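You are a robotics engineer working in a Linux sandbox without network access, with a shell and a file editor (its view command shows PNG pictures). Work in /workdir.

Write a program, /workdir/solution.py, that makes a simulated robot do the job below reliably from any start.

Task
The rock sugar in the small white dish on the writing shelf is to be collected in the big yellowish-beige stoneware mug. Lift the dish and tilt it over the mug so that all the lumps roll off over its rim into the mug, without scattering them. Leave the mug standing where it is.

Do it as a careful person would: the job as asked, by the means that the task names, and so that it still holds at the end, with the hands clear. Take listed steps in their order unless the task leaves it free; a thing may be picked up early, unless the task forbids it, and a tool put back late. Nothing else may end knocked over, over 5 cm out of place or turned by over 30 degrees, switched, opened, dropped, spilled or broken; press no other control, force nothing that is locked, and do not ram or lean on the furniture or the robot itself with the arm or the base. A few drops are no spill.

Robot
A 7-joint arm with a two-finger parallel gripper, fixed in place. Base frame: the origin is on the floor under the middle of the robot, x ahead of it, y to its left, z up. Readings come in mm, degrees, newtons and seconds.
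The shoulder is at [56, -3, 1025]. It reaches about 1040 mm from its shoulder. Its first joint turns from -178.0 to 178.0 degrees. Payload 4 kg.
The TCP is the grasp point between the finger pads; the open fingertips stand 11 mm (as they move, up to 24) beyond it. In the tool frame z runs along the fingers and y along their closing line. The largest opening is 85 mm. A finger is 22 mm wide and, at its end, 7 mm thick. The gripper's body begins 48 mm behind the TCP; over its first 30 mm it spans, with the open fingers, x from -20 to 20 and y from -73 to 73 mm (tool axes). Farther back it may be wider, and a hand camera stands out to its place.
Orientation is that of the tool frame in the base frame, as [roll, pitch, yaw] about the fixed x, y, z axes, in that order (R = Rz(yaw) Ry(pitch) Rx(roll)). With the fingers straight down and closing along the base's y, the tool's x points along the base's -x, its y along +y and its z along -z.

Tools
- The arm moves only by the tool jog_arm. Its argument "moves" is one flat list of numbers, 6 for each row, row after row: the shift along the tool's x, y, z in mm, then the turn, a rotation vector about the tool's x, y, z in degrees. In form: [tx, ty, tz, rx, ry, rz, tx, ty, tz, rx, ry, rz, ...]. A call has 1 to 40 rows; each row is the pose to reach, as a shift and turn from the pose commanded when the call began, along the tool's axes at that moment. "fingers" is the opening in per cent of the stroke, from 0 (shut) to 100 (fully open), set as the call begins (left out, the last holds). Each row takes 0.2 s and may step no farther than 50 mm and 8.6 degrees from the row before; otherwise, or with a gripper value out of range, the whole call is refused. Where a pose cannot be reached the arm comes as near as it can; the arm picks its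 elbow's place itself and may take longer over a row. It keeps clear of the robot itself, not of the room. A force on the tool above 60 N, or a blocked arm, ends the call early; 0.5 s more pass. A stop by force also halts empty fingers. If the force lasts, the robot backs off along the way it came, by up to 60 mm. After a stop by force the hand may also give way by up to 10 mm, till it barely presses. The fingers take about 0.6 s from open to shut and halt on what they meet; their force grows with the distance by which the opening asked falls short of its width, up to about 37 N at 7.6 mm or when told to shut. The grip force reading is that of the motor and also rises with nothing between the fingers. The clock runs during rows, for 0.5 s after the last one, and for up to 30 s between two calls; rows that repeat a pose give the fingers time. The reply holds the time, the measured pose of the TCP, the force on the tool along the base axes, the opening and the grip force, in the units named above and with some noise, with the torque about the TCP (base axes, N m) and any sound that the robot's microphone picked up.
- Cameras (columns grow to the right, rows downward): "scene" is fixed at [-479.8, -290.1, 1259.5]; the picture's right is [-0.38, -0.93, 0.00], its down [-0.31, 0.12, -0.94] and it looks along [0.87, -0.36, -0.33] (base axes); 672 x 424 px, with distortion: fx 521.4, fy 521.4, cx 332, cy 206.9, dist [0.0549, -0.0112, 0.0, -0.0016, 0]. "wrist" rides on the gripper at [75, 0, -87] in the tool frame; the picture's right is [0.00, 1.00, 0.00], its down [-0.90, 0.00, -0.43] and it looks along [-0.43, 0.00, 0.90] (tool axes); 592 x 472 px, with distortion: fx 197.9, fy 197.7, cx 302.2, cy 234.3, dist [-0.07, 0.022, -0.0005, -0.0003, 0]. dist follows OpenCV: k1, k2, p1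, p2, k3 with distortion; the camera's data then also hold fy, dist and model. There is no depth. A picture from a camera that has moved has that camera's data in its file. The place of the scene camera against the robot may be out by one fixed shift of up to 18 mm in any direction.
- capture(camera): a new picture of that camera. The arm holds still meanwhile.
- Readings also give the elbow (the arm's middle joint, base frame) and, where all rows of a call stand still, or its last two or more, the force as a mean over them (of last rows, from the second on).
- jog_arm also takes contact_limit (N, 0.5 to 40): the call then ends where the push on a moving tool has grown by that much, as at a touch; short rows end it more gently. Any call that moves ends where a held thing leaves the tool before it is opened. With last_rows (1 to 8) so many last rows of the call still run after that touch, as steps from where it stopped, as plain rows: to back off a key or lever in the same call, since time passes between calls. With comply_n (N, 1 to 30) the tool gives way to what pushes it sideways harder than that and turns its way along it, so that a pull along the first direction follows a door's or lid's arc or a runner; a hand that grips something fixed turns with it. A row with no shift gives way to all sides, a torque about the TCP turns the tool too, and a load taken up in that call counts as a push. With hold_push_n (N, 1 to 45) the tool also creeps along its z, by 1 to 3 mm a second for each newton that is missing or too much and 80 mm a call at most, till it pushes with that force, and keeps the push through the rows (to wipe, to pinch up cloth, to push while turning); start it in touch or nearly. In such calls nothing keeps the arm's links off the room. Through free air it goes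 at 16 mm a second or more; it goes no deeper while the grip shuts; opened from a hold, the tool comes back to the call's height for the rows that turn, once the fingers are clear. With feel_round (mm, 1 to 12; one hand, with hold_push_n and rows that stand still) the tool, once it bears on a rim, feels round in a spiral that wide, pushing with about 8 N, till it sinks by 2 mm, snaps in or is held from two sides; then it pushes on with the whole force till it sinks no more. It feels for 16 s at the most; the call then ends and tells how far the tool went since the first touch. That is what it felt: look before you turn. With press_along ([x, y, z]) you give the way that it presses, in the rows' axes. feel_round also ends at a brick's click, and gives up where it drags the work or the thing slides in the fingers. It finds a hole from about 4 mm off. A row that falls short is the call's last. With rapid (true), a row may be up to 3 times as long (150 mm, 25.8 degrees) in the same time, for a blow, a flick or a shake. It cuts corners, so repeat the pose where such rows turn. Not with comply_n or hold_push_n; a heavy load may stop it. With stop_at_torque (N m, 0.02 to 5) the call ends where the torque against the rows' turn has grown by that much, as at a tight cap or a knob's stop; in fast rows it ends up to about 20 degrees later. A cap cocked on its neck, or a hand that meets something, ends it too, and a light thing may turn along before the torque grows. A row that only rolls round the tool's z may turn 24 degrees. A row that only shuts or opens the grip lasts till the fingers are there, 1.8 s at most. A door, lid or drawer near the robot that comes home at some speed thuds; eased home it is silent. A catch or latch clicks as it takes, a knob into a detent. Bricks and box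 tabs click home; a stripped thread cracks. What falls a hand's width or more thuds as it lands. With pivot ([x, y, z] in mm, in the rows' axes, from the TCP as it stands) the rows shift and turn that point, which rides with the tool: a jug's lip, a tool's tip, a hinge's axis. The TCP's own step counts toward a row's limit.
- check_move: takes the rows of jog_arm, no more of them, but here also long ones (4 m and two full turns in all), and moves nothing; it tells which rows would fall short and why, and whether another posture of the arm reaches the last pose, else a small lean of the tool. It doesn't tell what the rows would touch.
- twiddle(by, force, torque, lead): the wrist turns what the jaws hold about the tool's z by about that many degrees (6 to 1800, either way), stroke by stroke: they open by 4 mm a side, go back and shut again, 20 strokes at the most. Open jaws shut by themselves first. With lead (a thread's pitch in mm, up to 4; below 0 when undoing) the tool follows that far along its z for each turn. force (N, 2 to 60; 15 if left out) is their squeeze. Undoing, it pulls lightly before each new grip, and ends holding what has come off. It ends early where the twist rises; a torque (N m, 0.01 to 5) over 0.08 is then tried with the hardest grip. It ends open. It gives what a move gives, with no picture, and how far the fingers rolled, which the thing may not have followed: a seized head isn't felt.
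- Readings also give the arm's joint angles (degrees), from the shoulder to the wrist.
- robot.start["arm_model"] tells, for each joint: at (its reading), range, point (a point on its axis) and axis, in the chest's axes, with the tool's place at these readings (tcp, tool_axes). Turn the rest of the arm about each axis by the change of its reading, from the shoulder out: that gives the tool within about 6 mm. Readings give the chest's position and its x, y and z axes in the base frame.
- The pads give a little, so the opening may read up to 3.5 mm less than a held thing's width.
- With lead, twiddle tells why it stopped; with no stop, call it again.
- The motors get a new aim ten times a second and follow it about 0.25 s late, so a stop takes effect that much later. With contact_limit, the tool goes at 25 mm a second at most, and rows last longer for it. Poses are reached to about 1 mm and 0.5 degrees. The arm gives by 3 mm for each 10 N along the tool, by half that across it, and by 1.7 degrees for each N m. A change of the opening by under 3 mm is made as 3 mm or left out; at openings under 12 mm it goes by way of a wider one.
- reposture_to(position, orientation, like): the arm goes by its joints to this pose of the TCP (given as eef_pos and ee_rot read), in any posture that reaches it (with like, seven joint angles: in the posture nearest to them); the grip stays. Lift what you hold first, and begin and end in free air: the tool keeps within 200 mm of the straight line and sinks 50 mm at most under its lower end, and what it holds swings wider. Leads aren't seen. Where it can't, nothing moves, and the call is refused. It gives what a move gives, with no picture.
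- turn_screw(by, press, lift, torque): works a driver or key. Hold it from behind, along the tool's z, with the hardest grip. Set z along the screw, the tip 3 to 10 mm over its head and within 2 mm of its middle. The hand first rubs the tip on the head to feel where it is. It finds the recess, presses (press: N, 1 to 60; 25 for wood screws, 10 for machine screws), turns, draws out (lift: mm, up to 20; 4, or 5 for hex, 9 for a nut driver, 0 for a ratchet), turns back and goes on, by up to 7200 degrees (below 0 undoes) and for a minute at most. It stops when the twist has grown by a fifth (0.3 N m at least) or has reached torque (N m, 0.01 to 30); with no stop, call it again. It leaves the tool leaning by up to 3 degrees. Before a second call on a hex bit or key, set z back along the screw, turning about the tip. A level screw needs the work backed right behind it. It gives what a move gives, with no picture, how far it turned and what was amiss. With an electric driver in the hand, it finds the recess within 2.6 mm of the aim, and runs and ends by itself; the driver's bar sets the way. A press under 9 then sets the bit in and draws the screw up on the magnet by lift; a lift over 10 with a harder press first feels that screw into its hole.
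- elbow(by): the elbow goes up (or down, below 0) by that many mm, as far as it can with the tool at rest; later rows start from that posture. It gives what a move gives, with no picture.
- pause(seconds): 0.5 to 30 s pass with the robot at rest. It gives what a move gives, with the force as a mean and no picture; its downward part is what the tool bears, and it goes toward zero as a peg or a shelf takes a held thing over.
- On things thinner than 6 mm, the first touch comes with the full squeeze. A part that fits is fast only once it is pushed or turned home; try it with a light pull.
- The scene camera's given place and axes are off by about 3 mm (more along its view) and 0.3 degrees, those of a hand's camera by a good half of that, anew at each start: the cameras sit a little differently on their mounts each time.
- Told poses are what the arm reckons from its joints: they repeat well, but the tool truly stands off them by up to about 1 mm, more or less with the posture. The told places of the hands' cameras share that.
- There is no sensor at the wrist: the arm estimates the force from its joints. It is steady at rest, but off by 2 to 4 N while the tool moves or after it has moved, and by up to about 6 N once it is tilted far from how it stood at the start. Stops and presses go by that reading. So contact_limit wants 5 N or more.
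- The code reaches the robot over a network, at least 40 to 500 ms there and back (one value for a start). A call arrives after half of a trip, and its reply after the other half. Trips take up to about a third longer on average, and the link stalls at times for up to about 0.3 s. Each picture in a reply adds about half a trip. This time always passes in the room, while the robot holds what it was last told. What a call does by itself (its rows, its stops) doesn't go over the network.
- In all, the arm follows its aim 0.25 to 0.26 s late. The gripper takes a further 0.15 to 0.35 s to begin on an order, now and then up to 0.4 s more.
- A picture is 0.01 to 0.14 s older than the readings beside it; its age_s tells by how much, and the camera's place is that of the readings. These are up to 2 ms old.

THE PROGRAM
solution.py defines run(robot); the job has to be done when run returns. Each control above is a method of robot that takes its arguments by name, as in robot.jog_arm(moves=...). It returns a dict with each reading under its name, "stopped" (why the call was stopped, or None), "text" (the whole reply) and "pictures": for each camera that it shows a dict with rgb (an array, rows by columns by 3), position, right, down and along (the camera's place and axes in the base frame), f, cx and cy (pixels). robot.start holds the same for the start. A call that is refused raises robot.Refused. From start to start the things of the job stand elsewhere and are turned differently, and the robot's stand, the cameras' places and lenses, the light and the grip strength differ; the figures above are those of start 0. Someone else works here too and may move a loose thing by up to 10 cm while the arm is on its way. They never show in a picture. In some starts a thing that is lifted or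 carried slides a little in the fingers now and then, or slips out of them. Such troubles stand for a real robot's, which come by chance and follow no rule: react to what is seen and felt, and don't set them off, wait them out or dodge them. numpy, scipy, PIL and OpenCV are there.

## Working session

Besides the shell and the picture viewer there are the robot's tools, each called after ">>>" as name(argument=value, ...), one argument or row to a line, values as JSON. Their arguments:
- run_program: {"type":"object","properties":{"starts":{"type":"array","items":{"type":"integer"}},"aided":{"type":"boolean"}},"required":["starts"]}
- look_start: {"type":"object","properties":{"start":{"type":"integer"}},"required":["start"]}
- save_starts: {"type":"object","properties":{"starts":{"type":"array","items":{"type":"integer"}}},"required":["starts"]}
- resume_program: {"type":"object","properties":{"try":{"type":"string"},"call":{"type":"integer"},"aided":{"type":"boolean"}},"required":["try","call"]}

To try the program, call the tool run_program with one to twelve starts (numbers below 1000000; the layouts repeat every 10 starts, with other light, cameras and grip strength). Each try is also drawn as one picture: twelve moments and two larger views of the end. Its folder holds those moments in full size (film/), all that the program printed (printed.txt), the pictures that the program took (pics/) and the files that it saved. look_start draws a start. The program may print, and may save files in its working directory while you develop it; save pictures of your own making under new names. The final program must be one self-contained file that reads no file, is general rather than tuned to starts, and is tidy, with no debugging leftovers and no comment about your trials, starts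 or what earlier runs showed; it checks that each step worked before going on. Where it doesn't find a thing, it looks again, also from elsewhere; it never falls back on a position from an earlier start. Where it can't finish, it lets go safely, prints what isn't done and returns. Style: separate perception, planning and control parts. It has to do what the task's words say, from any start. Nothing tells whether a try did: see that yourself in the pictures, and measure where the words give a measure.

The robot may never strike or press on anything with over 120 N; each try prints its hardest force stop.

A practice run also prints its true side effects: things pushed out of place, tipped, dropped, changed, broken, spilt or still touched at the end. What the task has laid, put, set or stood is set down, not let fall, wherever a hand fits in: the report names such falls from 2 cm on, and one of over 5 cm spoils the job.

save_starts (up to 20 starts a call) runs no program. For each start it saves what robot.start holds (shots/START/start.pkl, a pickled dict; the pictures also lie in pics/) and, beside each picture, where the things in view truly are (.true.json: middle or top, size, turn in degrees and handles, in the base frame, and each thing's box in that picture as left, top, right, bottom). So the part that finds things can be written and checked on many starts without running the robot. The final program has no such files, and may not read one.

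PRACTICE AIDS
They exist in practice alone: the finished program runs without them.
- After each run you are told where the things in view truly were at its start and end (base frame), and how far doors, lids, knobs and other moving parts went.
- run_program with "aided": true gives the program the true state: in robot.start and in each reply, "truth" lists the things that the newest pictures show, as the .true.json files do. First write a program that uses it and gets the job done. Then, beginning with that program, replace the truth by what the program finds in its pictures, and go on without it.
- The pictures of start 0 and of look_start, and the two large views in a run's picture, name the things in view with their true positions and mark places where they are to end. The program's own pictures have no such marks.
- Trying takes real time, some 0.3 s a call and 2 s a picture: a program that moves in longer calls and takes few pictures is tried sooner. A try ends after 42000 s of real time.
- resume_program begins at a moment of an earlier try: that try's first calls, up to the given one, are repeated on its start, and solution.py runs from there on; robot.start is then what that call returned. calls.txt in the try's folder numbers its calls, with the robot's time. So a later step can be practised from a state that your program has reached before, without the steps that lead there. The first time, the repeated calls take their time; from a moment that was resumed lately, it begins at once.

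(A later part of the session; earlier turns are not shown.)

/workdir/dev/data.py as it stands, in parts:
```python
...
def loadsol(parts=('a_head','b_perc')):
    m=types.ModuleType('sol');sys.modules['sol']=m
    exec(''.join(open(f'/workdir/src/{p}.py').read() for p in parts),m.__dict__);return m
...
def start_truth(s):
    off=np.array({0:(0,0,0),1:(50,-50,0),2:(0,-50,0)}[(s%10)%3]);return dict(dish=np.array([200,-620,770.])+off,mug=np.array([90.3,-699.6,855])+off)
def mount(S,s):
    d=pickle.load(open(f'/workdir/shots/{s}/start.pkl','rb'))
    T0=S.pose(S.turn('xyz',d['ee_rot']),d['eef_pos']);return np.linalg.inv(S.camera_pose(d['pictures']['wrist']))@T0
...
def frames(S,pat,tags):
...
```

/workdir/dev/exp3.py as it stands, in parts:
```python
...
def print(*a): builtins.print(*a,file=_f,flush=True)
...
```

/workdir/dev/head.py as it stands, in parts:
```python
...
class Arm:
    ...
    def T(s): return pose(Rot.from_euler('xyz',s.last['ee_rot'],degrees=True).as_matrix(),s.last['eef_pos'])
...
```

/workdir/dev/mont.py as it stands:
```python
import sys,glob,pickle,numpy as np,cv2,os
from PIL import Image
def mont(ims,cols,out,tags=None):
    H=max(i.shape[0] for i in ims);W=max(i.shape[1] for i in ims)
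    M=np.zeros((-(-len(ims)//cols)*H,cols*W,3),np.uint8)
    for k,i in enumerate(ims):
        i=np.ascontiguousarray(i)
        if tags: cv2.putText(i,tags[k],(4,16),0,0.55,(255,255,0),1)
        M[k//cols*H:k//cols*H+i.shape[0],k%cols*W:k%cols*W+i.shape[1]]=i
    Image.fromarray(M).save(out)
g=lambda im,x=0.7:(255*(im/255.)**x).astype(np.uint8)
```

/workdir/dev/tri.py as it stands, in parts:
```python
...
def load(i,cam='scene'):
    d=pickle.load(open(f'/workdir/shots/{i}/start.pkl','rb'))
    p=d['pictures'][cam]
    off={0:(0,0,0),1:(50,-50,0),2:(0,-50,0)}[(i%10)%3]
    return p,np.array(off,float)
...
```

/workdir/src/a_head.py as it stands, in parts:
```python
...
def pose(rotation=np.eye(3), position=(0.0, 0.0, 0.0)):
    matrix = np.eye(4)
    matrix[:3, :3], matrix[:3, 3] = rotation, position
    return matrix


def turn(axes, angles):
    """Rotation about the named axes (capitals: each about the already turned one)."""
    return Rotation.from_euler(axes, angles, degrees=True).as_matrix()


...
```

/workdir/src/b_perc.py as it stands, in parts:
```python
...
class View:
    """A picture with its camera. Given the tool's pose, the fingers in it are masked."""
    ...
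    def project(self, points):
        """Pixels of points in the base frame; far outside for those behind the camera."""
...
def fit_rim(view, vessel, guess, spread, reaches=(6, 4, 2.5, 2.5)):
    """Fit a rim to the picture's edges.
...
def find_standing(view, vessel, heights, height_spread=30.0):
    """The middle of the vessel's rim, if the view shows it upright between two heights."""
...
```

View /workdir/dev/v/a.png

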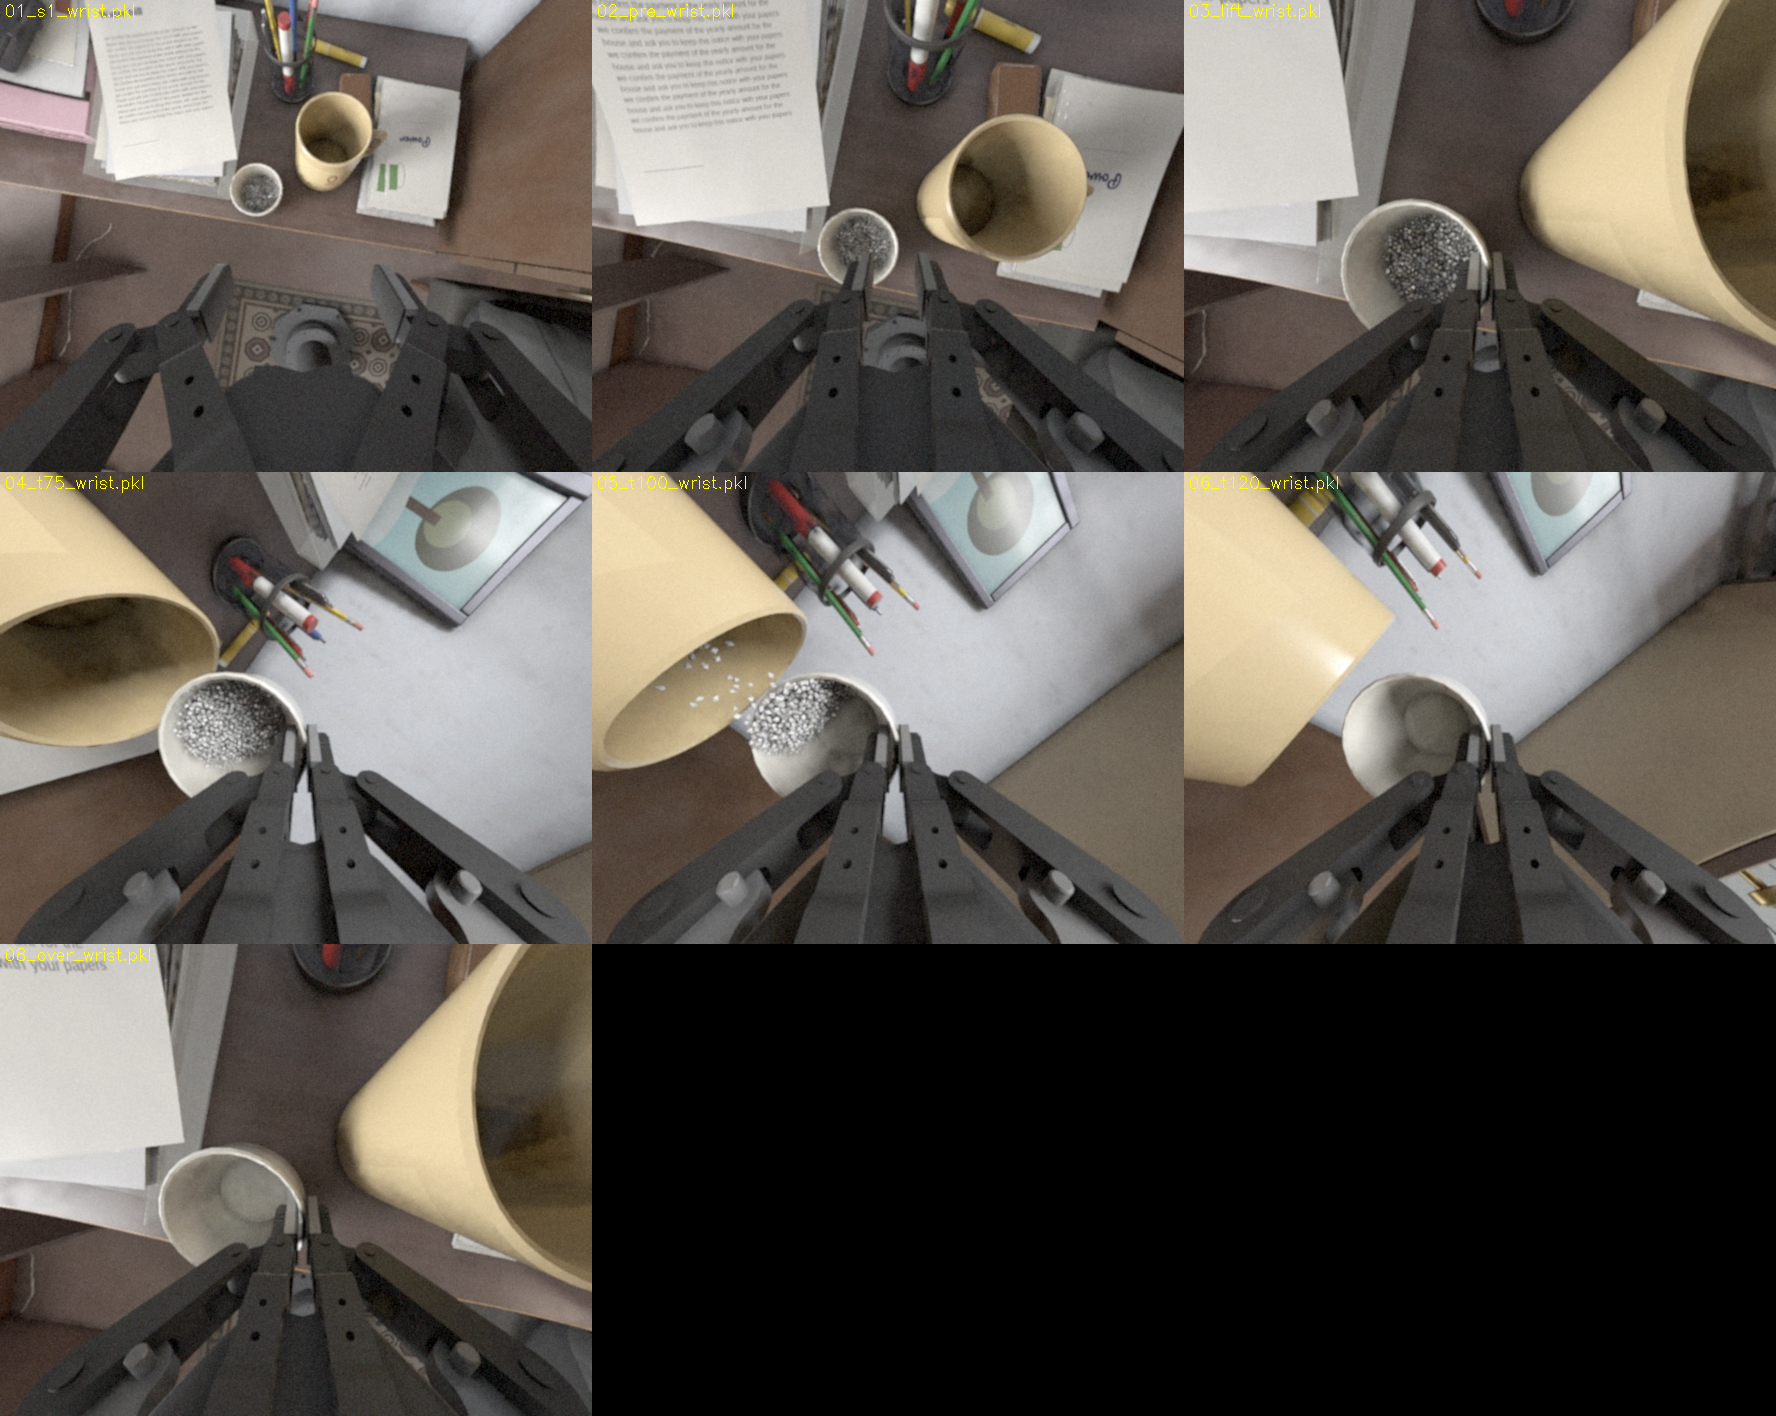

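```bash
cd /workdir/dev && cat > t2.py <<'E'
from data import *
from multiprocessing import Pool
S=loadsol()
np.set_printoptions(precision=1,suppress=True)
def show(r,t): return 'None' if r is None else f'{r.centre-t} s{r.support:.2f} v{r.visible:.2f}'
def one(s):
    d=pickle.load(open(f'/workdir/shots/{s}/start.pkl','rb'));T=start_truth(s)
    T0=S.pose(S.turn('xyz',d['ee_rot']),d['eef_pos']);out=f'{s} {np.round(d["eef_pos"])}'
    for c in('scene','wrist'):
        v=S.View(d['pictures'][c],T0 if c=='wrist' else None,85)
        t=time.time()
        m=S.find_standing(v,S.MUG,(550,1000))
        dd=S.find_standing(v,S.DISH,(450,950))
        out+=f'\n   {c} {np.round(v.position)} mug {show(m,T["mug"])} dish {show(dd,T["dish"])} {time.time()-t:.1f}'
    return out
with Pool(4) as p:
    for o in p.map(one,range(20)):print(o)
E
nproc; python t2.py
```

```text
2
0 [ 240. -388. 1104.]
   scene [-480. -290. 1260.] mug [ 4.8 -3.6  9.9] s0.98 v1.00 dish [ 3.8 -2.9 10.6] s0.95 v1.00 5.7
   wrist [ 166. -388. 1191.] mug [ 1.8 -2.1 -1.9] s0.99 v1.00 dish [ 1.3 -2.5 -3. ] s1.00 v1.00 4.6
1 [-171. -335. 1138.]
   scene [ 454.   84. 1203.] mug None dish [ 2.5 -1.9  1.4] s0.99 v1.00 4.1
   wrist [-246. -334. 1225.] mug [-6.   4.   5.8] s0.88 v0.50 dish [-370.1  723.6 -154.6] s0.72 v1.00 4.1
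2 [ -44. -374. 1135.]
   scene [ 695. -243. 1237.] mug [ 0.1  3.1 13.9] s0.97 v1.00 dish [-4.4 -0.9  9.9] s0.97 v1.00 4.0
   wrist [-119. -374. 1222.] mug [-2.8 -3.7 -1.6] s0.94 v1.00 dish [-349.9  808.4 -187.8] s0.81 v1.00 5.8
3 [ -81. -367. 1132.]
   scene [ 747. -505. 1278.] mug [-2.9 -6.7  1.6] s1.00 v1.00 dish [ 2.5 -4.8  4.3] s0.98 v1.00 5.1
   wrist [-156. -368. 1219.] mug [-0.9 -3.7  1.1] s0.98 v1.00 dish None 5.1
4 [  34. -375. 1185.]
   scene [-460. -243. 1224.] mug [ -6.8 -11.3  11. ] s0.96 v1.00 dish [ -5.9 -11.1  11.2] s0.97 v1.00 4.9
   wrist [ -40. -375. 1272.] mug [-0.3 -3.4  0.6] s0.97 v1.00 dish [-407.8  714.7 -146.1] s0.66 v1.00 5.3
5 [-108. -360. 1106.]
   scene [1048. -180. 1249.] mug None dish [-9.8 -9.5 -0.5] s0.97 v1.00 5.2
   wrist [-182. -360. 1192.] mug [ 0.7 -1.8 -1.6] s0.94 v1.00 dish [-529.9  819.5 -208. ] s0.72 v1.00 4.9
6 [-177. -332. 1147.]
   scene [-671. -259. 1115.] mug None dish None 7.6
   wrist [-252. -332. 1234.] mug [ 3.1 -4.5 -3.5] s0.99 v0.75 dish [-415.   619.3 -161.7] s0.71 v1.00 5.2
7 [-150. -345. 1105.]
   scene [-638. -306. 1144.] mug None dish [ 186.7 -259.3 -268. ] s0.62 v0.92 6.5
   wrist [-224. -345. 1192.] mug None dish [-576.3  827.5 -208.7] s0.79 v1.00 3.7
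8 [ 252. -278. 1130.]
   scene [-577. -304. 1177.] mug [-7.8 -4.1  6.8] s0.78 v1.00 dish [-2.6 -6.2  3. ] s0.89 v1.00 5.9
   wrist [ 178. -278. 1217.] mug None dish [-1.7 -2.5 -3.2] s0.99 v1.00 5.5
9 [  67. -370. 1143.]
   scene [ 989.  -44. 1302.] mug [ 2.5  6.8 13.9] s1.00 v1.00 dish [ 3.4  8.3 13.7] s0.98 v1.00 4.4
   wrist [  -9. -370. 1229.] mug [-0.7 -3.1  0.9] s0.99 v1.00 dish None 5.2
10 [-153. -344. 1105.]
   scene [-597. -190. 1114.] mug None dish None 7.3
   wrist [-228. -343. 1192.] mug [-2.1  0.3  2.6] s1.00 v0.71 dish [-401.5  616.7 -180.3] s0.73 v1.00 5.8
11 [ -60. -371. 1105.]
   scene [ 711. -180. 1141.] mug [16.5  5.1 11.8] s1.00 v1.00 dish [ 7.  -2.9  5.8] s0.98 v1.00 6.4
   wrist [-136. -370. 1192.] mug [-3.4 -1.1  0.9] s0.90 v1.00 dish [-381.3  809.9 -197.8] s0.72 v1.00 5.4
12 [  54. -372. 1145.]
   scene [ 563.  -48. 1154.] mug None dish [-9.7 -3.7  4.8] s0.95 v1.00 6.7
   wrist [ -21. -373. 1232.] mug [-0.1 -0.4 -1.5] s0.99 v1.00 dish [ 0.2 -0.8 -1.2] s0.95 v1.00 5.3
13 [ 313. -337. 1105.]
   scene [ 816. -462. 1276.] mug [ 6.8  0.9 12.7] s0.99 v1.00 dish [ 5.4  1.7 11.6] s0.96 v1.00 5.3
   wrist [ 237. -337. 1192.] mug None dish [0.7 0.7 0.7] s1.00 v1.00 6.0
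14 [ 150. -345. 1198.]
   scene [ 864. -510. 1253.] mug [-6.4  4.4 10.4] s1.00 v1.00 dish [-7.7  3.6  8.3] s0.95 v1.00 4.9
   wrist [  75. -346. 1284.] mug [-1.7 -2.4 -0.7] s1.00 v1.00 dish [-1.7 -4.3 -4.1] s1.00 v1.00 4.0
15 [-116. -358. 1105.]
   scene [ 752. -546. 1282.] mug [ 1.6 -8.8  8.5] s1.00 v1.00 dish [ 1.2 -8.7  7.1] s0.97 v1.00 4.5
   wrist [-190. -358. 1192.] mug [ 1.2 -3.4  2.8] s0.93 v1.00 dish None 6.0
16 [ 116. -358. 1159.]
   scene [-797.  -50. 1184.] mug None dish None 5.7
   wrist [  42. -357. 1246.] mug [-1.1 -1.  -0.2] s1.00 v1.00 dish [-0.7 -4.  -3.9] s0.96 v1.00 2.8
17 [-127. -354. 1160.]
   scene [ 808. -638. 1303.] mug [6.6 1.6 5.6] s1.00 v1.00 dish [2.5 1.1 1.9] s0.94 v1.00 2.4
   wrist [-203. -353. 1247.] mug [-1.4 -2.7  1.5] s0.92 v1.00 dish [-560.9  637.8 -160.6] s0.62 v1.00 2.7
18 [ 400. -288. 1105.]
   scene [-505. -350. 1287.] mug [-0.9 -4.2  7.4] s1.00 v1.00 dish [ 1.1 -3.8  6.5] s1.00 v1.00 3.7
   wrist [ 326. -288. 1192.] mug None dish [-0.3  0.3 -1.4] s1.00 v1.00 3.0
19 [ 192. -323. 1155.]
   scene [ 706. -191. 1223.] mug [ 6.3 -4.6 15.4] s0.99 v1.00 dish [ 4.4 -5.7 13.7] s1.00 v1.00 2.6
   wrist [ 118. -323. 1241.] mug [-1.1 -0.7 -1.8] s1.00 v1.00 dish [-1.6 -1.6 -2.4] s1.00 v1.00 2.6
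```

```bash
cd /workdir/dev && cat > t3.py <<'E'
from data import *
from mont import *
S=loadsol()
np.set_printoptions(precision=1,suppress=True)
ims=[]
for s in range(20):
    d=pickle.load(open(f'/workdir/shots/{s}/start.pkl','rb'));p=d['pictures']['wrist']
    M=np.linalg.inv(mount(S,s))
    print(s,M[:3,3],Rot.from_matrix(M[:3,:3]).as_euler('xyz',degrees=True),p['rgb'].shape,round(p['f'],1),round(p['cx'],1),round(p['cy'],1),d['grip_width'])
    ims.append(g(p['rgb'][240:,90:510],0.5))
mont(ims,4,'v/a.png',[str(i) for i in range(20)])
E
python t3.py
```

```text
0 [ 74.5  -0.1 -86.7] [-25.5   0.   90. ] (472, 592, 3) 197.9 302.2 234.3 85.1
1 [ 75.6   0.8 -86.8] [-25.5   0.   90. ] (472, 592, 3) 197.9 302.2 234.3 85.2
2 [ 75.4  -0.7 -86.8] [-25.4   0.1  90. ] (472, 592, 3) 197.9 302.2 234.3 85.3
3 [ 74.6  -0.4 -86.9] [-25.4  -0.1  90. ] (472, 592, 3) 197.9 302.2 234.3 85.2
4 [ 74.   -0.5 -86.6] [-25.5  -0.1  90.1] (472, 592, 3) 197.9 302.2 234.3 85.2
5 [ 74.4  -0.  -86.7] [-25.4  -0.1  90. ] (472, 592, 3) 197.9 302.2 234.3 85.3
6 [ 74.8  -0.5 -86.9] [-25.4  -0.1  90. ] (472, 592, 3) 197.9 302.2 234.3 85.2
7 [ 74.5  -0.  -86.9] [-25.5  -0.   90.1] (472, 592, 3) 197.9 302.2 234.3 85.1
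8 [ 74.3  -0.3 -86.9] [-25.3   0.   90.1] (472, 592, 3) 197.9 302.2 234.3 85.2
9 [ 75.9  -0.3 -86.5] [-25.5  -0.   90. ] (472, 592, 3) 197.9 302.2 234.3 85.1
10 [ 75.8   0.4 -86.7] [-25.5  -0.   90. ] (472, 592, 3) 197.9 302.2 234.3 85.3
11 [ 75.4   0.9 -86.5] [-25.4  -0.1  90.1] (472, 592, 3) 197.9 302.2 234.3 85.2
12 [ 75.5  -0.7 -86.6] [-25.5   0.   90.1] (472, 592, 3) 197.9 302.2 234.3 85.2
13 [ 75.8   0.6 -86.9] [-25.5  -0.1  90. ] (472, 592, 3) 197.9 302.2 234.3 85.2
14 [ 75.1  -0.7 -86.6] [-25.5  -0.   90. ] (472, 592, 3) 197.9 302.2 234.3 85.2
15 [ 74.    0.4 -86.5] [-25.5  -0.1  90.1] (472, 592, 3) 197.9 302.2 234.3 85.2
16 [ 74.3   0.5 -86.4] [-25.6  -0.1  90. ] (472, 592, 3) 197.9 302.2 234.3 85.1
17 [ 76.    0.3 -87. ] [-25.5  -0.1  90.1] (472, 592, 3) 197.9 302.2 234.3 85.3
18 [ 74.2   0.  -86.5] [-25.5  -0.   90. ] (472, 592, 3) 197.9 302.2 234.3 85.2
19 [ 73.9  -0.1 -86.5] [-25.4   0.   90.1] (472, 592, 3) 197.9 302.2 234.3 85.1
```

View /workdir/dev/v/a.png

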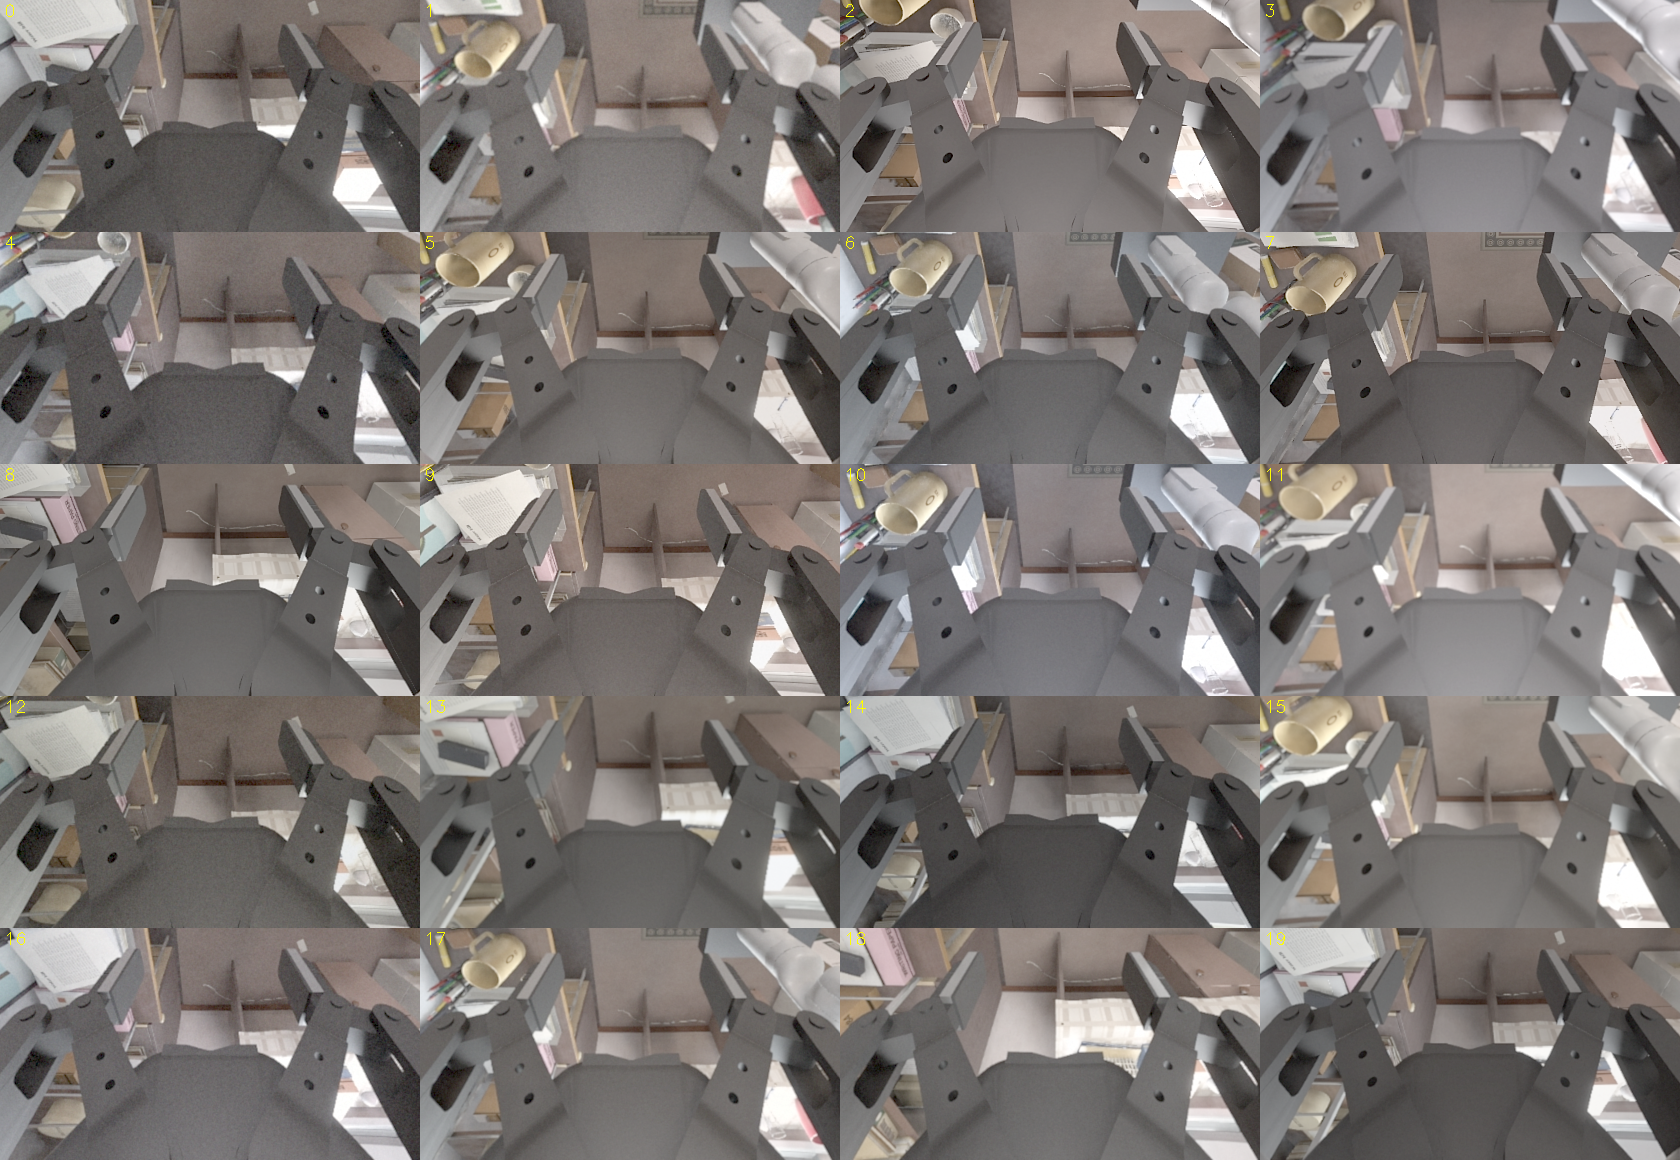

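```bash
cd /workdir/dev && cat > t4.py <<'E'
from data import *
import cv2
from scipy.optimize import least_squares
S=loadsol()
np.set_printoptions(precision=1,suppress=True,linewidth=200)
def holes(v):
    L=np.log(v.grey+5);D=cv2.GaussianBlur(L,(0,0),7)-cv2.GaussianBlur(L,(0,0),3)
    D=cv2.GaussianBlur(cv2.morphologyEx(L,cv2.MORPH_BLACKHAT,cv2.getStructuringElement(cv2.MORPH_ELLIPSE,(19,19))),(0,0),2.5)
    out=[]
    for u,w in((198,404),(400,404)):
        P=D[w-16:w+22,u-18:u+18];r,c=np.unravel_index(P.argmax(),P.shape);r+=w-16;c+=u-18
        Q=np.clip(D[r-6:r+7,c-6:c+7]-0.6*D[r,c],0,None);y,x=np.mgrid[-6:7,-6:7]
        out+=[c+(Q*x).sum()/Q.sum(),r+(Q*y).sum()/Q.sum(),D[r,c]*10]
    return np.array(out)
R={}
for s in range(20):
    d=pickle.load(open(f'/workdir/shots/{s}/start.pkl','rb'));p=d['pictures']['wrist']
    print(s,holes(S.View(p)),np.linalg.inv(mount(S,s))[:3,3])
for r,s,tag,v,T,p in frames(S,'00[45]_*',('s1','s2','pre','low')):
    d=S.fit_rim(v,S.DISH,S.pose(position=T['dish']),np.array([30,30,30,.01,.01]))
    m=S.fit_rim(v,S.MUG,S.pose(position=T['mug']),np.array([30,30,30,.01,.01]))
    C=v.camera[:3,:3]
    R.setdefault(s,[]).append((tag,holes(v) if tag[0]=='s' else None,(d.centre-T['dish'])@C if d.trusted else None,(m.centre-T['mug'])@C if m.trusted else None))
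for s in sorted(R):
    for x in R[s]:print(s,*x)
pickle.dump(R,open('R.pkl','wb'))
E
python t4.py | head -90
```

```text
0 [199.  403.4  10.6 398.3 403.7   8.1] [ 74.5  -0.1 -86.7]
1 [198.3 411.6  13.1 406.9 410.9   9.9] [ 75.6   0.8 -86.8]
2 [197.4 397.3  13.7 394.2 397.4   8.2] [ 75.4  -0.7 -86.8]
3 [196.2 413.5  11.8 406.4 414.    9.9] [ 74.6  -0.4 -86.9]
4 [194.8 419.9  13.7 412.8 420.   15.2] [ 74.   -0.5 -86.6]
5 [208.4 395.   11.8 400.8 394.5   9.4] [ 74.4  -0.  -86.7]
6 [201.9 396.3  11.  396.5 396.1  10. ] [ 74.8  -0.5 -86.9]
7 [194.9 399.8  11.8 395.6 399.9  10. ] [ 74.5  -0.  -86.9]
8 [204.3 394.6  14.3 400.2 394.4  11.1] [ 74.3  -0.3 -86.9]
9 [195.2 405.8  11.7 396.1 406.5   7.8] [ 75.9  -0.3 -86.5]
10 [195.7 408.3  13.6 405.1 408.1   9.7] [ 75.8   0.4 -86.7]
11 [198.  407.4  13.5 405.5 407.8  10.6] [ 75.4   0.9 -86.5]
12 [201.9 401.3  12.7 399.7 401.8   9.1] [ 75.5  -0.7 -86.6]
13 [199.8 406.9  12.8 406.8 408.2   8. ] [ 75.8   0.6 -86.9]
14 [202.6 398.9  10.  399.9 398.6  11.3] [ 75.1  -0.7 -86.6]
15 [196.4 412.4  12.6 401.5 411.7  10.2] [ 74.    0.4 -86.5]
16 [199.5 396.4  12.3 399.3 396.7   7.9] [ 74.3   0.5 -86.4]
17 [198.5 410.6  12.2 403.2 409.6  11.9] [ 76.    0.3 -87. ]
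18 [202.4 407.8  10.7 409.7 409.1  11.3] [ 74.2   0.  -86.5]
19 [201.6 393.5  10.  394.7 393.8   7.9] [ 73.9  -0.1 -86.5]
0 s1 [198.9 403.4  11.  398.  403.5   9.7] [-2.1  1.3  2.9] [-2.3  0.5  2.9]
0 s2 [198.5 403.3  12.1 398.2 403.5  11.5] [-1.3  0.5  2.2] [-2.  -0.4  2. ]
0 pre None [-1.6  1.   3.3] [-2.3  0.4  1.7]
0 low None [-1.9  1.1  3.9] [-1.3 -0.7  2.8]
1 s1 [198.3 411.5  13.8 406.2 410.2  12.3] [-0.9 -0.5 -4.4] [-1.4 -0.1 -4.3]
1 s2 [198.6 411.   12.5 406.2 410.4  12.4] [-1.  -0.2 -3.6] [-1.3 -0.4 -2.8]
1 pre None [-0.2  0.  -1.9] [-0.8  0.  -2.7]
1 low None [-0.4  0.9 -0.8] [-0.3  0.6 -2.4]
1 s1 [198.5 411.1  13.5 406.5 410.4  13. ] [-1.3 -0.4 -5. ] [-1.7 -0.3 -4.1]
1 pre None [-0.6  0.1 -1.5] [-1.2  0.  -2.5]
3 s1 [196.5 413.6   9.6 405.5 413.5  11. ] [-0.9 -1.5 -6.1] [-1.8 -1.3 -3.9]
3 s2 [196.5 413.6   9.7 405.5 413.5  11.2] [-1.3 -0.9 -4.3] [-2.1 -0.7 -3.8]
3 pre None [-1.1 -0.8 -1.7] [-1.8 -0.5 -3. ]
3 low None [-1.6 -0.3 -1.5] [-2.9 -0.4 -3.5]
4 s1 [194.9 419.5  15.1 412.5 419.6  13.1] [-1.  -0.6 -4. ] [-1.2 -0.3 -3.1]
4 s2 [195.4 419.3  12.8 412.7 419.9  11.9] [-1.7 -0.1 -3.8] [-1.7  0.2 -4.2]
4 pre None [-1.3 -0.2 -2.4] [-1.3  0.5 -4.7]
4 low None [-1.2 -0.3 -1.7] None
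5 s1 [208.7 394.7  10.6 400.5 394.2  10.7] [-0.9 -1.8  1. ] [-0.9 -1.4  0.9]
5 s2 [208.8 394.6  11.2 400.2 394.   11.7] [-1.3 -1.7  1.6] [-1.5 -1.5  0.8]
5 pre None [-1.2 -1.2  3. ] [-1.2 -1.   0.9]
5 low None [-0.9 -1.   3.8] [-0.2 -1.3  1.8]
6 s1 [201.7 396.5  11.4 396.1 395.9  11. ] [-2.2 -1.7  2.2] [-2.4 -1.6  1.2]
6 s2 [201.8 396.5  10.7 396.  396.   11.1] [-1.5 -1.4  2.1] [-2.4 -1.5  0.7]
6 pre None [-1.4 -0.9  3.9] [-1.7 -1.   0.9]
6 low None [-1.7 -1.   3.6] [-1.4 -1.9  1.4]
6 s1 [201.7 396.5  12.6 396.  396.   11.9] [-2.5 -1.5  2.1] [-2.6 -1.   0.4]
6 pre None [-1.6 -1.1  3.3] [-2.2 -1.1  0.3]
7 s1 [194.8 399.8  12.7 395.1 399.9  11.1] [-3.6 -1.4  1.5] [-3.8 -1.4 -0.2]
7 s2 [194.9 399.7  11.2 395.1 399.9  10.7] [-2.9 -1.2  0.6] [-3.6 -1.  -1.4]
7 pre None [-3.2 -0.7  2.7] [-3.7 -0.8 -0.8]
7 low None [-3.5 -0.2  3.1] [-2.7 -0.9 -0.5]
7 s1 [195.  399.7  13.3 394.9 399.6  13.2] [-3.5 -1.5  1.5] [-3.7 -0.9 -0.9]
7 pre None [-3.3 -1.1  2.7] [-3.7 -1.3 -0.5]
8 s1 [204.3 394.6  10.  399.9 394.1  10. ] [-1.8 -2.   2.4] [-1.7 -1.4  0.4]
8 s2 [204.5 394.4   9.2 399.9 394.2  10.4] [-1.3 -1.3  2.7] [-1.7 -1.3  0.9]
8 pre None [-1.4 -1.1  3. ] [-1.5 -1.1  0.4]
8 low None [-2.  -1.3  3.6] None
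8 s1 [204.4 394.6   9.7 399.8 394.    9.5] [-1.4 -1.9  2.3] [-1.6 -1.1  0.5]
8 pre None [-1.4 -1.5  3.5] [-1.9 -0.9  0.2]
9 s1 [195.5 405.6  13.4 395.4 406.   12.3] [-0.7 -0.6  0.5] [-0.5 -0.  -1.2]
9 s2 [195.5 405.4  13.7 395.5 406.1  14.4] [-1.1 -0.1  0.7] [-1.4  0.  -0.9]
9 pre None [-1.1  0.1  2. ] [-1.1  0.4 -1.1]
9 low None [-1.5  0.3  2. ] [-0.5 -0.2 -0.6]
9 s1 [195.5 405.7  14.  395.2 405.8  13.5] [-1.  -0.7  0.7] [-1.1  0.4 -1.4]
9 pre None [-0.7 -0.2  1.4] [-1.   0.2 -1.3]
10 s1 [196.  408.1  13.  404.5 408.1  13.1] [-0.8  0.3 -1.6] [-0.7  0.4 -1.3]
10 s2 [196.2 407.7  12.8 404.4 408.   13.7] [-1.   1.5 -0.8] [-1.3  1.2 -1.5]
10 pre None [-0.4  1.  -0.3] [-0.5  1.4 -2.5]
10 low None [-0.6  1.1 -0. ] [-0.1  1.  -1.8]
10 s1 [196.1 407.9  14.1 404.3 407.9  14.5] [-1.1  0.6 -1.2] [-1.   0.6 -1.3]
10 pre None [-0.8  0.8  0.1] [-1.3  1.2 -2.4]
11 s1 [198.2 407.6  11.4 405.4 407.9  11.3] [ 0.5 -1.2 -2.3] [ 1.   0.3 -4.1]
11 s2 [198.1 407.4  11.5 405.4 407.9  11.7] [ 0.6  0.3 -3.9] [ 0.3  0.8 -3.3]
11 pre None [ 0.5  0.2 -1.3] [ 0.2  0.4 -2.2]
11 low None [-0.5 -0.1 -1.1] None
12 s1 [202.  401.4  11.  399.1 401.5  11.4] [-0.9  0.6  1.1] [-0.8  0.5  2.1]
12 s2 [202.3 401.3  11.3 399.1 401.5  11.8] [-1.   1.4  1.9] [-0.7  0.8  2.5]
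12 pre None [-0.7  0.7  3.1] [-0.5  0.7  1.7]
12 low None [-1.3  1.1  3.4] [0.  0.2 2.2]
```

```bash
cd /workdir/dev && cat > t5.py <<'E'
from data import *
from scipy.optimize import least_squares
S=loadsol()
np.set_printoptions(precision=1,suppress=True,linewidth=200)
R=pickle.load(open('R.pkl','rb'))
def view(s):
    d=pickle.load(open(f'/workdir/shots/{s}/start.pkl','rb'));v=S.View(d['pictures']['wrist'])
    v.camera=np.linalg.inv(mount(S,s));v.position=v.camera[:3,3];return v
V={s:view(s) for s in R}
def delta(s,H):
    v=V[s];px=R[s][0][1][[0,1,3,4]].reshape(2,2)
    P=np.array([[H[0],H[3]-H[1],H[2]],[H[0],H[3]+H[1],H[2]]])
    r=least_squares(lambda d:(v.project(P+v.camera[:3,:3]@d)-px).ravel(),np.zeros(3))
    return r.x,r.fun
def res(H):
    o=[]
    for s in R:
        d,_=delta(s,H)
        for tag,h,e,m in R[s]:
            if tag in('pre','low') and e is not None:o+=list(e-d)
    return o
r=least_squares(res,[13,30,-55,0]);print(r.x,np.std(np.reshape(r.fun,(-1,3)),0))
for s in sorted(R):
    d,f=delta(s,r.x);print(s,d,f,*[f'{tag}:{e-d}' for tag,h,e,m in R[s][:4] if e is not None],'|',*[f'{m-d}' for tag,h,e,m in R[s][:3] if m is not None])
E
python t5.py
```

```text
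[ 10.2  28.1 -61.2   0.2] [0.8 1.1 0.8]
0 [-1.3  0.9  2.3] [ 0. -0.  0.  0.] s1:[-0.8  0.4  0.6] s2:[ 0.  -0.4 -0.1] pre:[-0.2  0.1  1. ] low:[-0.6  0.3  1.5] | [-1.  -0.4  0.6] [-0.7 -1.3 -0.3] [-1.  -0.4 -0.6]
1 [ 0.7 -0.1 -0.5] [ 0.  -0.6  0.   0.6] s1:[-1.6 -0.4 -3.9] s2:[-1.7 -0.  -3.1] pre:[-0.9  0.2 -1.4] low:[-1.   1.  -0.3] | [-2.1  0.  -3.7] [-2.  -0.3 -2.2] [-1.5  0.1 -2.2]
3 [-1.   1.2 -0.4] [ 0.  -0.2  0.   0.2] s1:[ 0.1 -2.7 -5.7] s2:[-0.4 -2.1 -3.9] pre:[-0.1 -2.  -1.3] low:[-0.6 -1.5 -1.1] | [-0.8 -2.5 -3.5] [-1.1 -1.9 -3.4] [-0.9 -1.7 -2.6]
4 [-0.4  1.4 -2. ] [-0.   0.1 -0.  -0.1] s1:[-0.6 -2.  -1.9] s2:[-1.2 -1.5 -1.8] pre:[-0.9 -1.6 -0.3] low:[-0.7 -1.7  0.3] | [-0.7 -1.7 -1. ] [-1.3 -1.2 -2.1] [-0.8 -0.9 -2.7]
5 [0.4 0.1 4.7] [ 0.  -0.4  0.   0.4] s1:[-1.3 -1.8 -3.7] s2:[-1.7 -1.8 -3. ] pre:[-1.6 -1.3 -1.7] low:[-1.4 -1.  -0.8] | [-1.3 -1.5 -3.8] [-2.  -1.6 -3.8] [-1.7 -1.1 -3.7]
6 [-1.7 -0.3  3.5] [ 0.  -0.4  0.   0.4] s1:[-0.5 -1.4 -1.3] s2:[ 0.1 -1.1 -1.4] pre:[ 0.3 -0.6  0.4] low:[ 0.  -0.7  0.1] | [-0.8 -1.3 -2.3] [-0.7 -1.2 -2.8] [-0.  -0.7 -2.6]
7 [-2.4 -0.3  1.9] [ 0. -0.  0.  0.] s1:[-1.2 -1.  -0.4] s2:[-0.5 -0.8 -1.3] pre:[-0.8 -0.4  0.8] low:[-1.1  0.1  1.2] | [-1.4 -1.1 -2.1] [-1.2 -0.6 -3.3] [-1.3 -0.4 -2.7]
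8 [-0.6 -0.7  3.5] [ 0.  -0.1  0.   0.1] s1:[-1.1 -1.2 -1.1] s2:[-0.7 -0.6 -0.8] pre:[-0.7 -0.4 -0.5] low:[-1.3 -0.6  0.1] | [-1.  -0.6 -3.1] [-1.  -0.6 -2.6] [-0.9 -0.4 -3.1]
9 [-2.4 -0.   1.7] [-0.   0.1 -0.  -0.1] s1:[ 1.7 -0.6 -1.2] s2:[ 1.4 -0.1 -1. ] pre:[1.3 0.2 0.3] low:[0.9 0.4 0.3] | [ 1.9  0.  -2.9] [ 1.1  0.1 -2.6] [ 1.3  0.5 -2.8]
10 [-0.4 -1.2 -0.7] [ 0. -0.  0.  0.] s1:[-0.4  1.5 -0.9] s2:[-0.6  2.7 -0.1] pre:[0.  2.2 0.3] low:[-0.2  2.3  0.7] | [-0.2  1.6 -0.6] [-0.9  2.4 -0.8] [-0.1  2.6 -1.8]
11 [ 0.4 -0.9  0.1] [-0.   0.1 -0.  -0.1] s1:[ 0.1 -0.4 -2.4] s2:[ 0.2  1.1 -4. ] pre:[ 0.1  1.1 -1.4] low:[-0.9  0.7 -1.2] | [ 0.6  1.2 -4.2] [-0.1  1.6 -3.4] [-0.2  1.3 -2.3]
12 [-1.5 -0.2  2.6] [-0.   0.2 -0.  -0.2] s1:[ 0.6  0.8 -1.4] s2:[ 0.4  1.5 -0.6] pre:[0.8 0.9 0.6] low:[0.2 1.3 0.8] | [ 0.7  0.7 -0.4] [ 0.7  1.  -0.1] [ 1.   0.9 -0.9]
```

```bash
cd /workdir && python - <<'E'
import pickle
d=pickle.load(open('runs/005_start1/04_t75_wrist.pkl','rb'))
print(d.keys(), d['text'][:500])
for t in d['truth']:print(t)
print({k:v for k,v in d['pictures']['wrist'].items() if k!='rgb'})
E
grep '##' runs/005_start1/log.txt; grep '##' runs/005_start10/log.txt; sed -n 1,3p runs/005_start1/log.txt
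```

```text
dict_keys(['stopped', 'text', 'taken', 'truth', 'pictures']) taken
{'name': 'sugar dish', 'centre': [135.0, -795.0, 906.0], 'size': [90.0, 88.0, 50.0], 'yaw': 5.0, 'tilt': 72, 'foot_top_z': [842.0, 969.0]}
{'name': 'stoneware mug', 'centre': [124.0, -754.0, 787.0], 'size': [141.0, 108.0, 135.0], 'yaw': -165.0, 'tilt': 0, 'foot_top_z': [720.0, 855.0], 'handles': [[63.0, -771.0, 797.0]]}
{'name': 'pencil', 'centre': [198.0, -884.0, 809.0], 'size': [172.0, 8.0, 8.0], 'yaw': -29.0, 'tilt': 83, 'foot_top_z': [723.0, 895.0]}
{'name': 'marker pen', 'centre': [227.0, -883.0, 791.0], 'size': [135.0, 20.0, 18.0], 'yaw': 17.0, 'tilt': 90, 'foot_top_z': [724.0, 859.0]}
{'name': 'pen', 'centre': [250.0, -886.0, 795.0], 'size': [142.0, 12.0, 10.0], 'yaw': -152.0, 'tilt': 91, 'foot_top_z': [723.0, 866.0]}
{'name': 'pen', 'centre': [201.0, -915.0, 795.0], 'size': [142.0, 12.0, 10.0], 'yaw': 29.0, 'tilt': 83, 'foot_top_z': [723.0, 866.0]}
{'name': 'pencil', 'centre': [253.0, -915.0, 809.0], 'size': [172.0, 8.0, 8.0], 'yaw': 150.0, 'tilt': 96, 'foot_top_z': [723.0, 895.0]}
{'name': 'pen', 'centre': [224.0, -928.0, 795.0], 'size': [142.0, 12.0, 10.0], 'yaw': 91.0, 'tilt': 96, 'foot_top_z': [723.0, 866.0]}
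{'name': 'pen pot', 'centre': [225.0, -900.0, 769.0], 'size': [80.0, 80.0, 98.0], 'yaw': -90.0, 'tilt': 0, 'foot_top_z': [720.0, 818.0]}
{'name': 'wallet', 'centre': [100.0, -890.0, 729.0], 'size': [85.0, 60.0, 18.0], 'yaw': -80.0, 'tilt': 0, 'foot_top_z': [720.0, 738.0]}
{'name': 'envelope', 'centre': [-29.0, -805.0, 742.0], 'size': [115.0, 200.0, 1.0], 'yaw': 7.0, 'tilt': 0, 'foot_top_z': [742.0, 743.0]}
{'name': 'envelope', 'centre': [-30.0, -803.0, 741.0], 'size': [150.0, 220.0, 1.0], 'yaw': 1.0, 'tilt': 0, 'foot_top_z': [741.0, 742.0]}
{'name': 'booklet', 'centre': [-27.0, -804.0, 737.0], 'size': [150.0, 250.0, 8.0], 'yaw': 1.0, 'tilt': 0, 'foot_top_z': [733.0, 741.0]}
{'name': 'booklet', 'centre': [-21.0, -800.0, 729.0], 'size': [150.0, 260.0, 6.0], 'yaw': -3.0, 'tilt': 0, 'foot_top_z': [726.0, 732.0]}
{'name': 'booklet', 'centre': [-20.0, -805.0, 722.0], 'size': [160.0, 280.0, 5.0], 'yaw': 0.0, 'tilt': 0, 'foot_top_z': [720.0, 725.0]}
{'name': 'highlighter', 'centre': [150.0, -975.0, 729.0], 'size': [122.0, 17.0, 17.0], 'yaw': -10.0, 'tilt': 0, 'foot_top_z': [720.0, 737.0]}
{'position': array([ 209.9, -676.3,  949.1]), 'right': array([ 0.6191, -0.3185,  0.7178]), 'down': array([-0.7439,  0.0553,  0.666 ]), 'along': array([-0.2517, -0.9464, -0.2027]), 'f': 197.9, 'cx': 302.2, 'cy': 234.3, 'fy': 197.7, 'dist': array([-0.07  ,  0.022 , -0.0005, -0.0003,  0.    ]), 'model': 'radial', 'age_s': 0.025}
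## s1 4.3 [250.0, -670.0, 745.0] -90.0 0 [-13.  -79.  275.1] w 85.2 0.1 [-86  24  -7  90   5  41  -4]  
## elbow 5.4 [250.0, -670.0, 745.0] -90.0 0 [-12.7 -79.5 275. ] w 85.2 0.0 [-86  24  -7  90   5  41  -4]  
## pre 7.7 [250.0, -670.0, 745.0] -90.0 0 [-44.4 -40.1 130.2] w 27.6 0.1 [-80  47  -6  70   6  43  -4]  
## elbow 8.7 [250.0, -670.0, 745.0] -90.0 0 [-44.4 -40.4 129.6] w 27.6 0.1 [-81  47  -6  70   6  43  -4]  
## at 12.3 [250.0, -670.0, 745.0] -90.0 0 [ -4.6 -41.7  25.3] w 27.6 0.1 [-80  56  -5  75   8  30  -6]  
## shut 13.7 [250.0, -671.0, 746.0] -90.0 1 [ -4.7 -40.6  27.5] w 6.0 42.5 [-81  55  -6  75   8  30  -4]  
## lift 15.0 [248.0, -671.0, 757.0] -91.0 3 [ -5.5 -40.3  27.8] w 6.0 41.7 [-80  54  -5  75   8  31  -6]  
## high 17.7 [251.0, -672.0, 902.0] -91.0 5 [ -4.8 -40.8  29.9] w 6.0 41.5 [-80  44  -6  66   6  51  -3]  
## t0 19.6 [140.0, -753.0, 888.0] -98.0 7 [ -3.2 -40.9  30.7] w 5.6 41.3 [-89  54  -5  49   3  58   2]  
## elbow 20.6 [139.0, -753.0, 888.0] -98.0 7 [ -3.7 -40.5  30.9] w 5.6 41.1 [-89  54  -5  49   3  58   2]  
## t40 25.0 [128.0, -785.0, 902.0] -19.0 41 [ -3.6 -40.6  29.9] w 5.6 41.5 [-94  50 -18  62  23  32  69]  
## t75 28.6 [135.0, -795.0, 906.0] 5.0 72 [ -3.2 -40.8  30.1] w 5.6 40.9 [-64  48  30  92  30 -23  79]  
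## t100 31.6 [138.0, -778.0, 914.0] -6.0 97 [ -3.7 -40.9  29.9] w 5.6 41.2 [-51  65  45 107  -5 -64  97]  
## t120 34.3 [143.0, -757.0, 919.0] -18.0 117 [ -3.5 -41.   30.5] w 5.6 41.9 [-50  80  43 105 -28 -87 102]  
## back 42.3 [141.0, -753.0, 888.0] -100.0 11 [ -2.9 -41.2  31.4] w 5.6 40.9 [-92  54 -12  48  11  59  -1]  
## over 45.5 [251.0, -676.0, 761.0] -97.0 13 [ -2.7 -40.4  31.8] w 5.2 40.8 [-83  54 -10  74  14  33 -10]  
## end 52.2 [249.0, -681.0, 745.0] -98.0 0 [-46.  -38.  171.6] w 26.8 0.0 [-82  44 -10  68  11  48  -8]  
## s1 4.0 [200.0, -620.0, 745.0] -90.0 0 [-19.2 -87.6 272. ] w 85.3 0.1 [-102   19  -22  100   14   38  -12]  
## elbow 4.8 [200.0, -620.0, 745.0] -90.0 0 [-18.9 -87.1 272.1] w 85.3 0.1 [-102   19  -22  100   14   38  -12]  
## pre 6.7 [200.0, -620.0, 745.0] -90.0 0 [-44.4 -41.  129.7] w 27.7 0.0 [-92  41 -18  85  20  37 -16]  
## elbow 8.1 [200.0, -620.0, 745.0] -90.0 0 [-43.6 -40.9 129.8] w 27.7 0.1 [-86  40  -9  85  10  36  -8]  
## at 10.9 [200.0, -620.0, 745.0] -90.0 0 [ -5.9 -41.3  26.8] w 27.7 0.1 [-85  50  -6  90  11  21  -8]  
## shut 12.1 [201.0, -623.0, 745.0] -93.0 1 [ -3.7 -41.2  28.8] w 6.1 36.1 [-86  50  -7  90  10  21  -8]  
## lift 13.3 [198.0, -623.0, 755.0] -92.0 4 [ -3.8 -40.4  29.3] w 6.1 35.7 [-84  48  -5  89  11  23  -9]  
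## high 15.6 [200.0, -622.0, 903.0] -92.0 4 [ -4.  -40.7  30. ] w 5.8 35.6 [-86  36  -8  81   7  43  -5]  
## t0 17.4 [90.0, -704.0, 889.0] -98.0 5 [ -3.  -40.9  30. ] w 5.8 35.4 [-95  45  -6  66   4  49   2]  
## elbow 18.2 [89.0, -703.0, 889.0] -98.0 5 [ -3.7 -40.3  29.9] w 5.8 35.9 [-95  45  -6  66   4  49   2]  
## t40 22.4 [75.0, -735.0, 902.0] -22.0 42 [ -4.3 -40.   30. ] w 5.8 35.9 [-101   44  -21   76   29   26   63]  
## t75 25.8 [81.0, -745.0, 906.0] -2.0 75 [ -3.6 -40.1  30.9] w 5.8 35.0 [-60  45  39 104  28 -31  78]  
## t100 28.5 [88.0, -728.0, 915.0] -14.0 99 [ -4.3 -40.6  30.1] w 5.8 35.4 [-51  65  48 118  -5 -72  94]  
## t120 30.8 [91.0, -707.0, 919.0] -27.0 119 [ -4.4 -40.5  30.2] w 5.8 35.4 [-51  82  43 115 -31 -94  97]  
## back 38.1 [90.0, -703.0, 889.0] -98.0 6 [ -3.  -40.3  30.4] w 5.8 35.0 [-98  46 -14  66  12  49  -3]  
## over 41.2 [201.0, -625.0, 762.0] -92.0 6 [ -3.2 -40.9  30.6] w 5.8 35.6 [-87  48  -9  89  16  24 -14]  
## end 47.7 [199.0, -627.0, 745.0] -94.0 0 [-51.9 -38.3 173.1] w 26.6 0.1 [-88  36 -12  83  12  42  -9]  
time: 4.3 | eef_pos: [155.6, -579.9, 1000.1] | ee_rot: [179.8, -25.0, -80.4] | ft_force: [1.4, 0.3, -0.2] | moment: [0.09, 0.16, -0.02] | grip_width: 85.2 | finger_force: 0.1 | joint angles: [-85.5, 24.2, -7.0, 90.2, 5.2, 40.9, -3.9] | elbow: [68.2, -171.1, 1408.9]
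## s1 4.3 [250.0, -670.0, 745.0] -90.0 0 [-13.  -79.  275.1] w 85.2 0.1 [-86  24  -7  90   5  41  -4]  
chest axes: [[1.0, 0.0, 0.0], [0.0, 1.0, 0.0], [0.0, 0.0, 1.0]]
```

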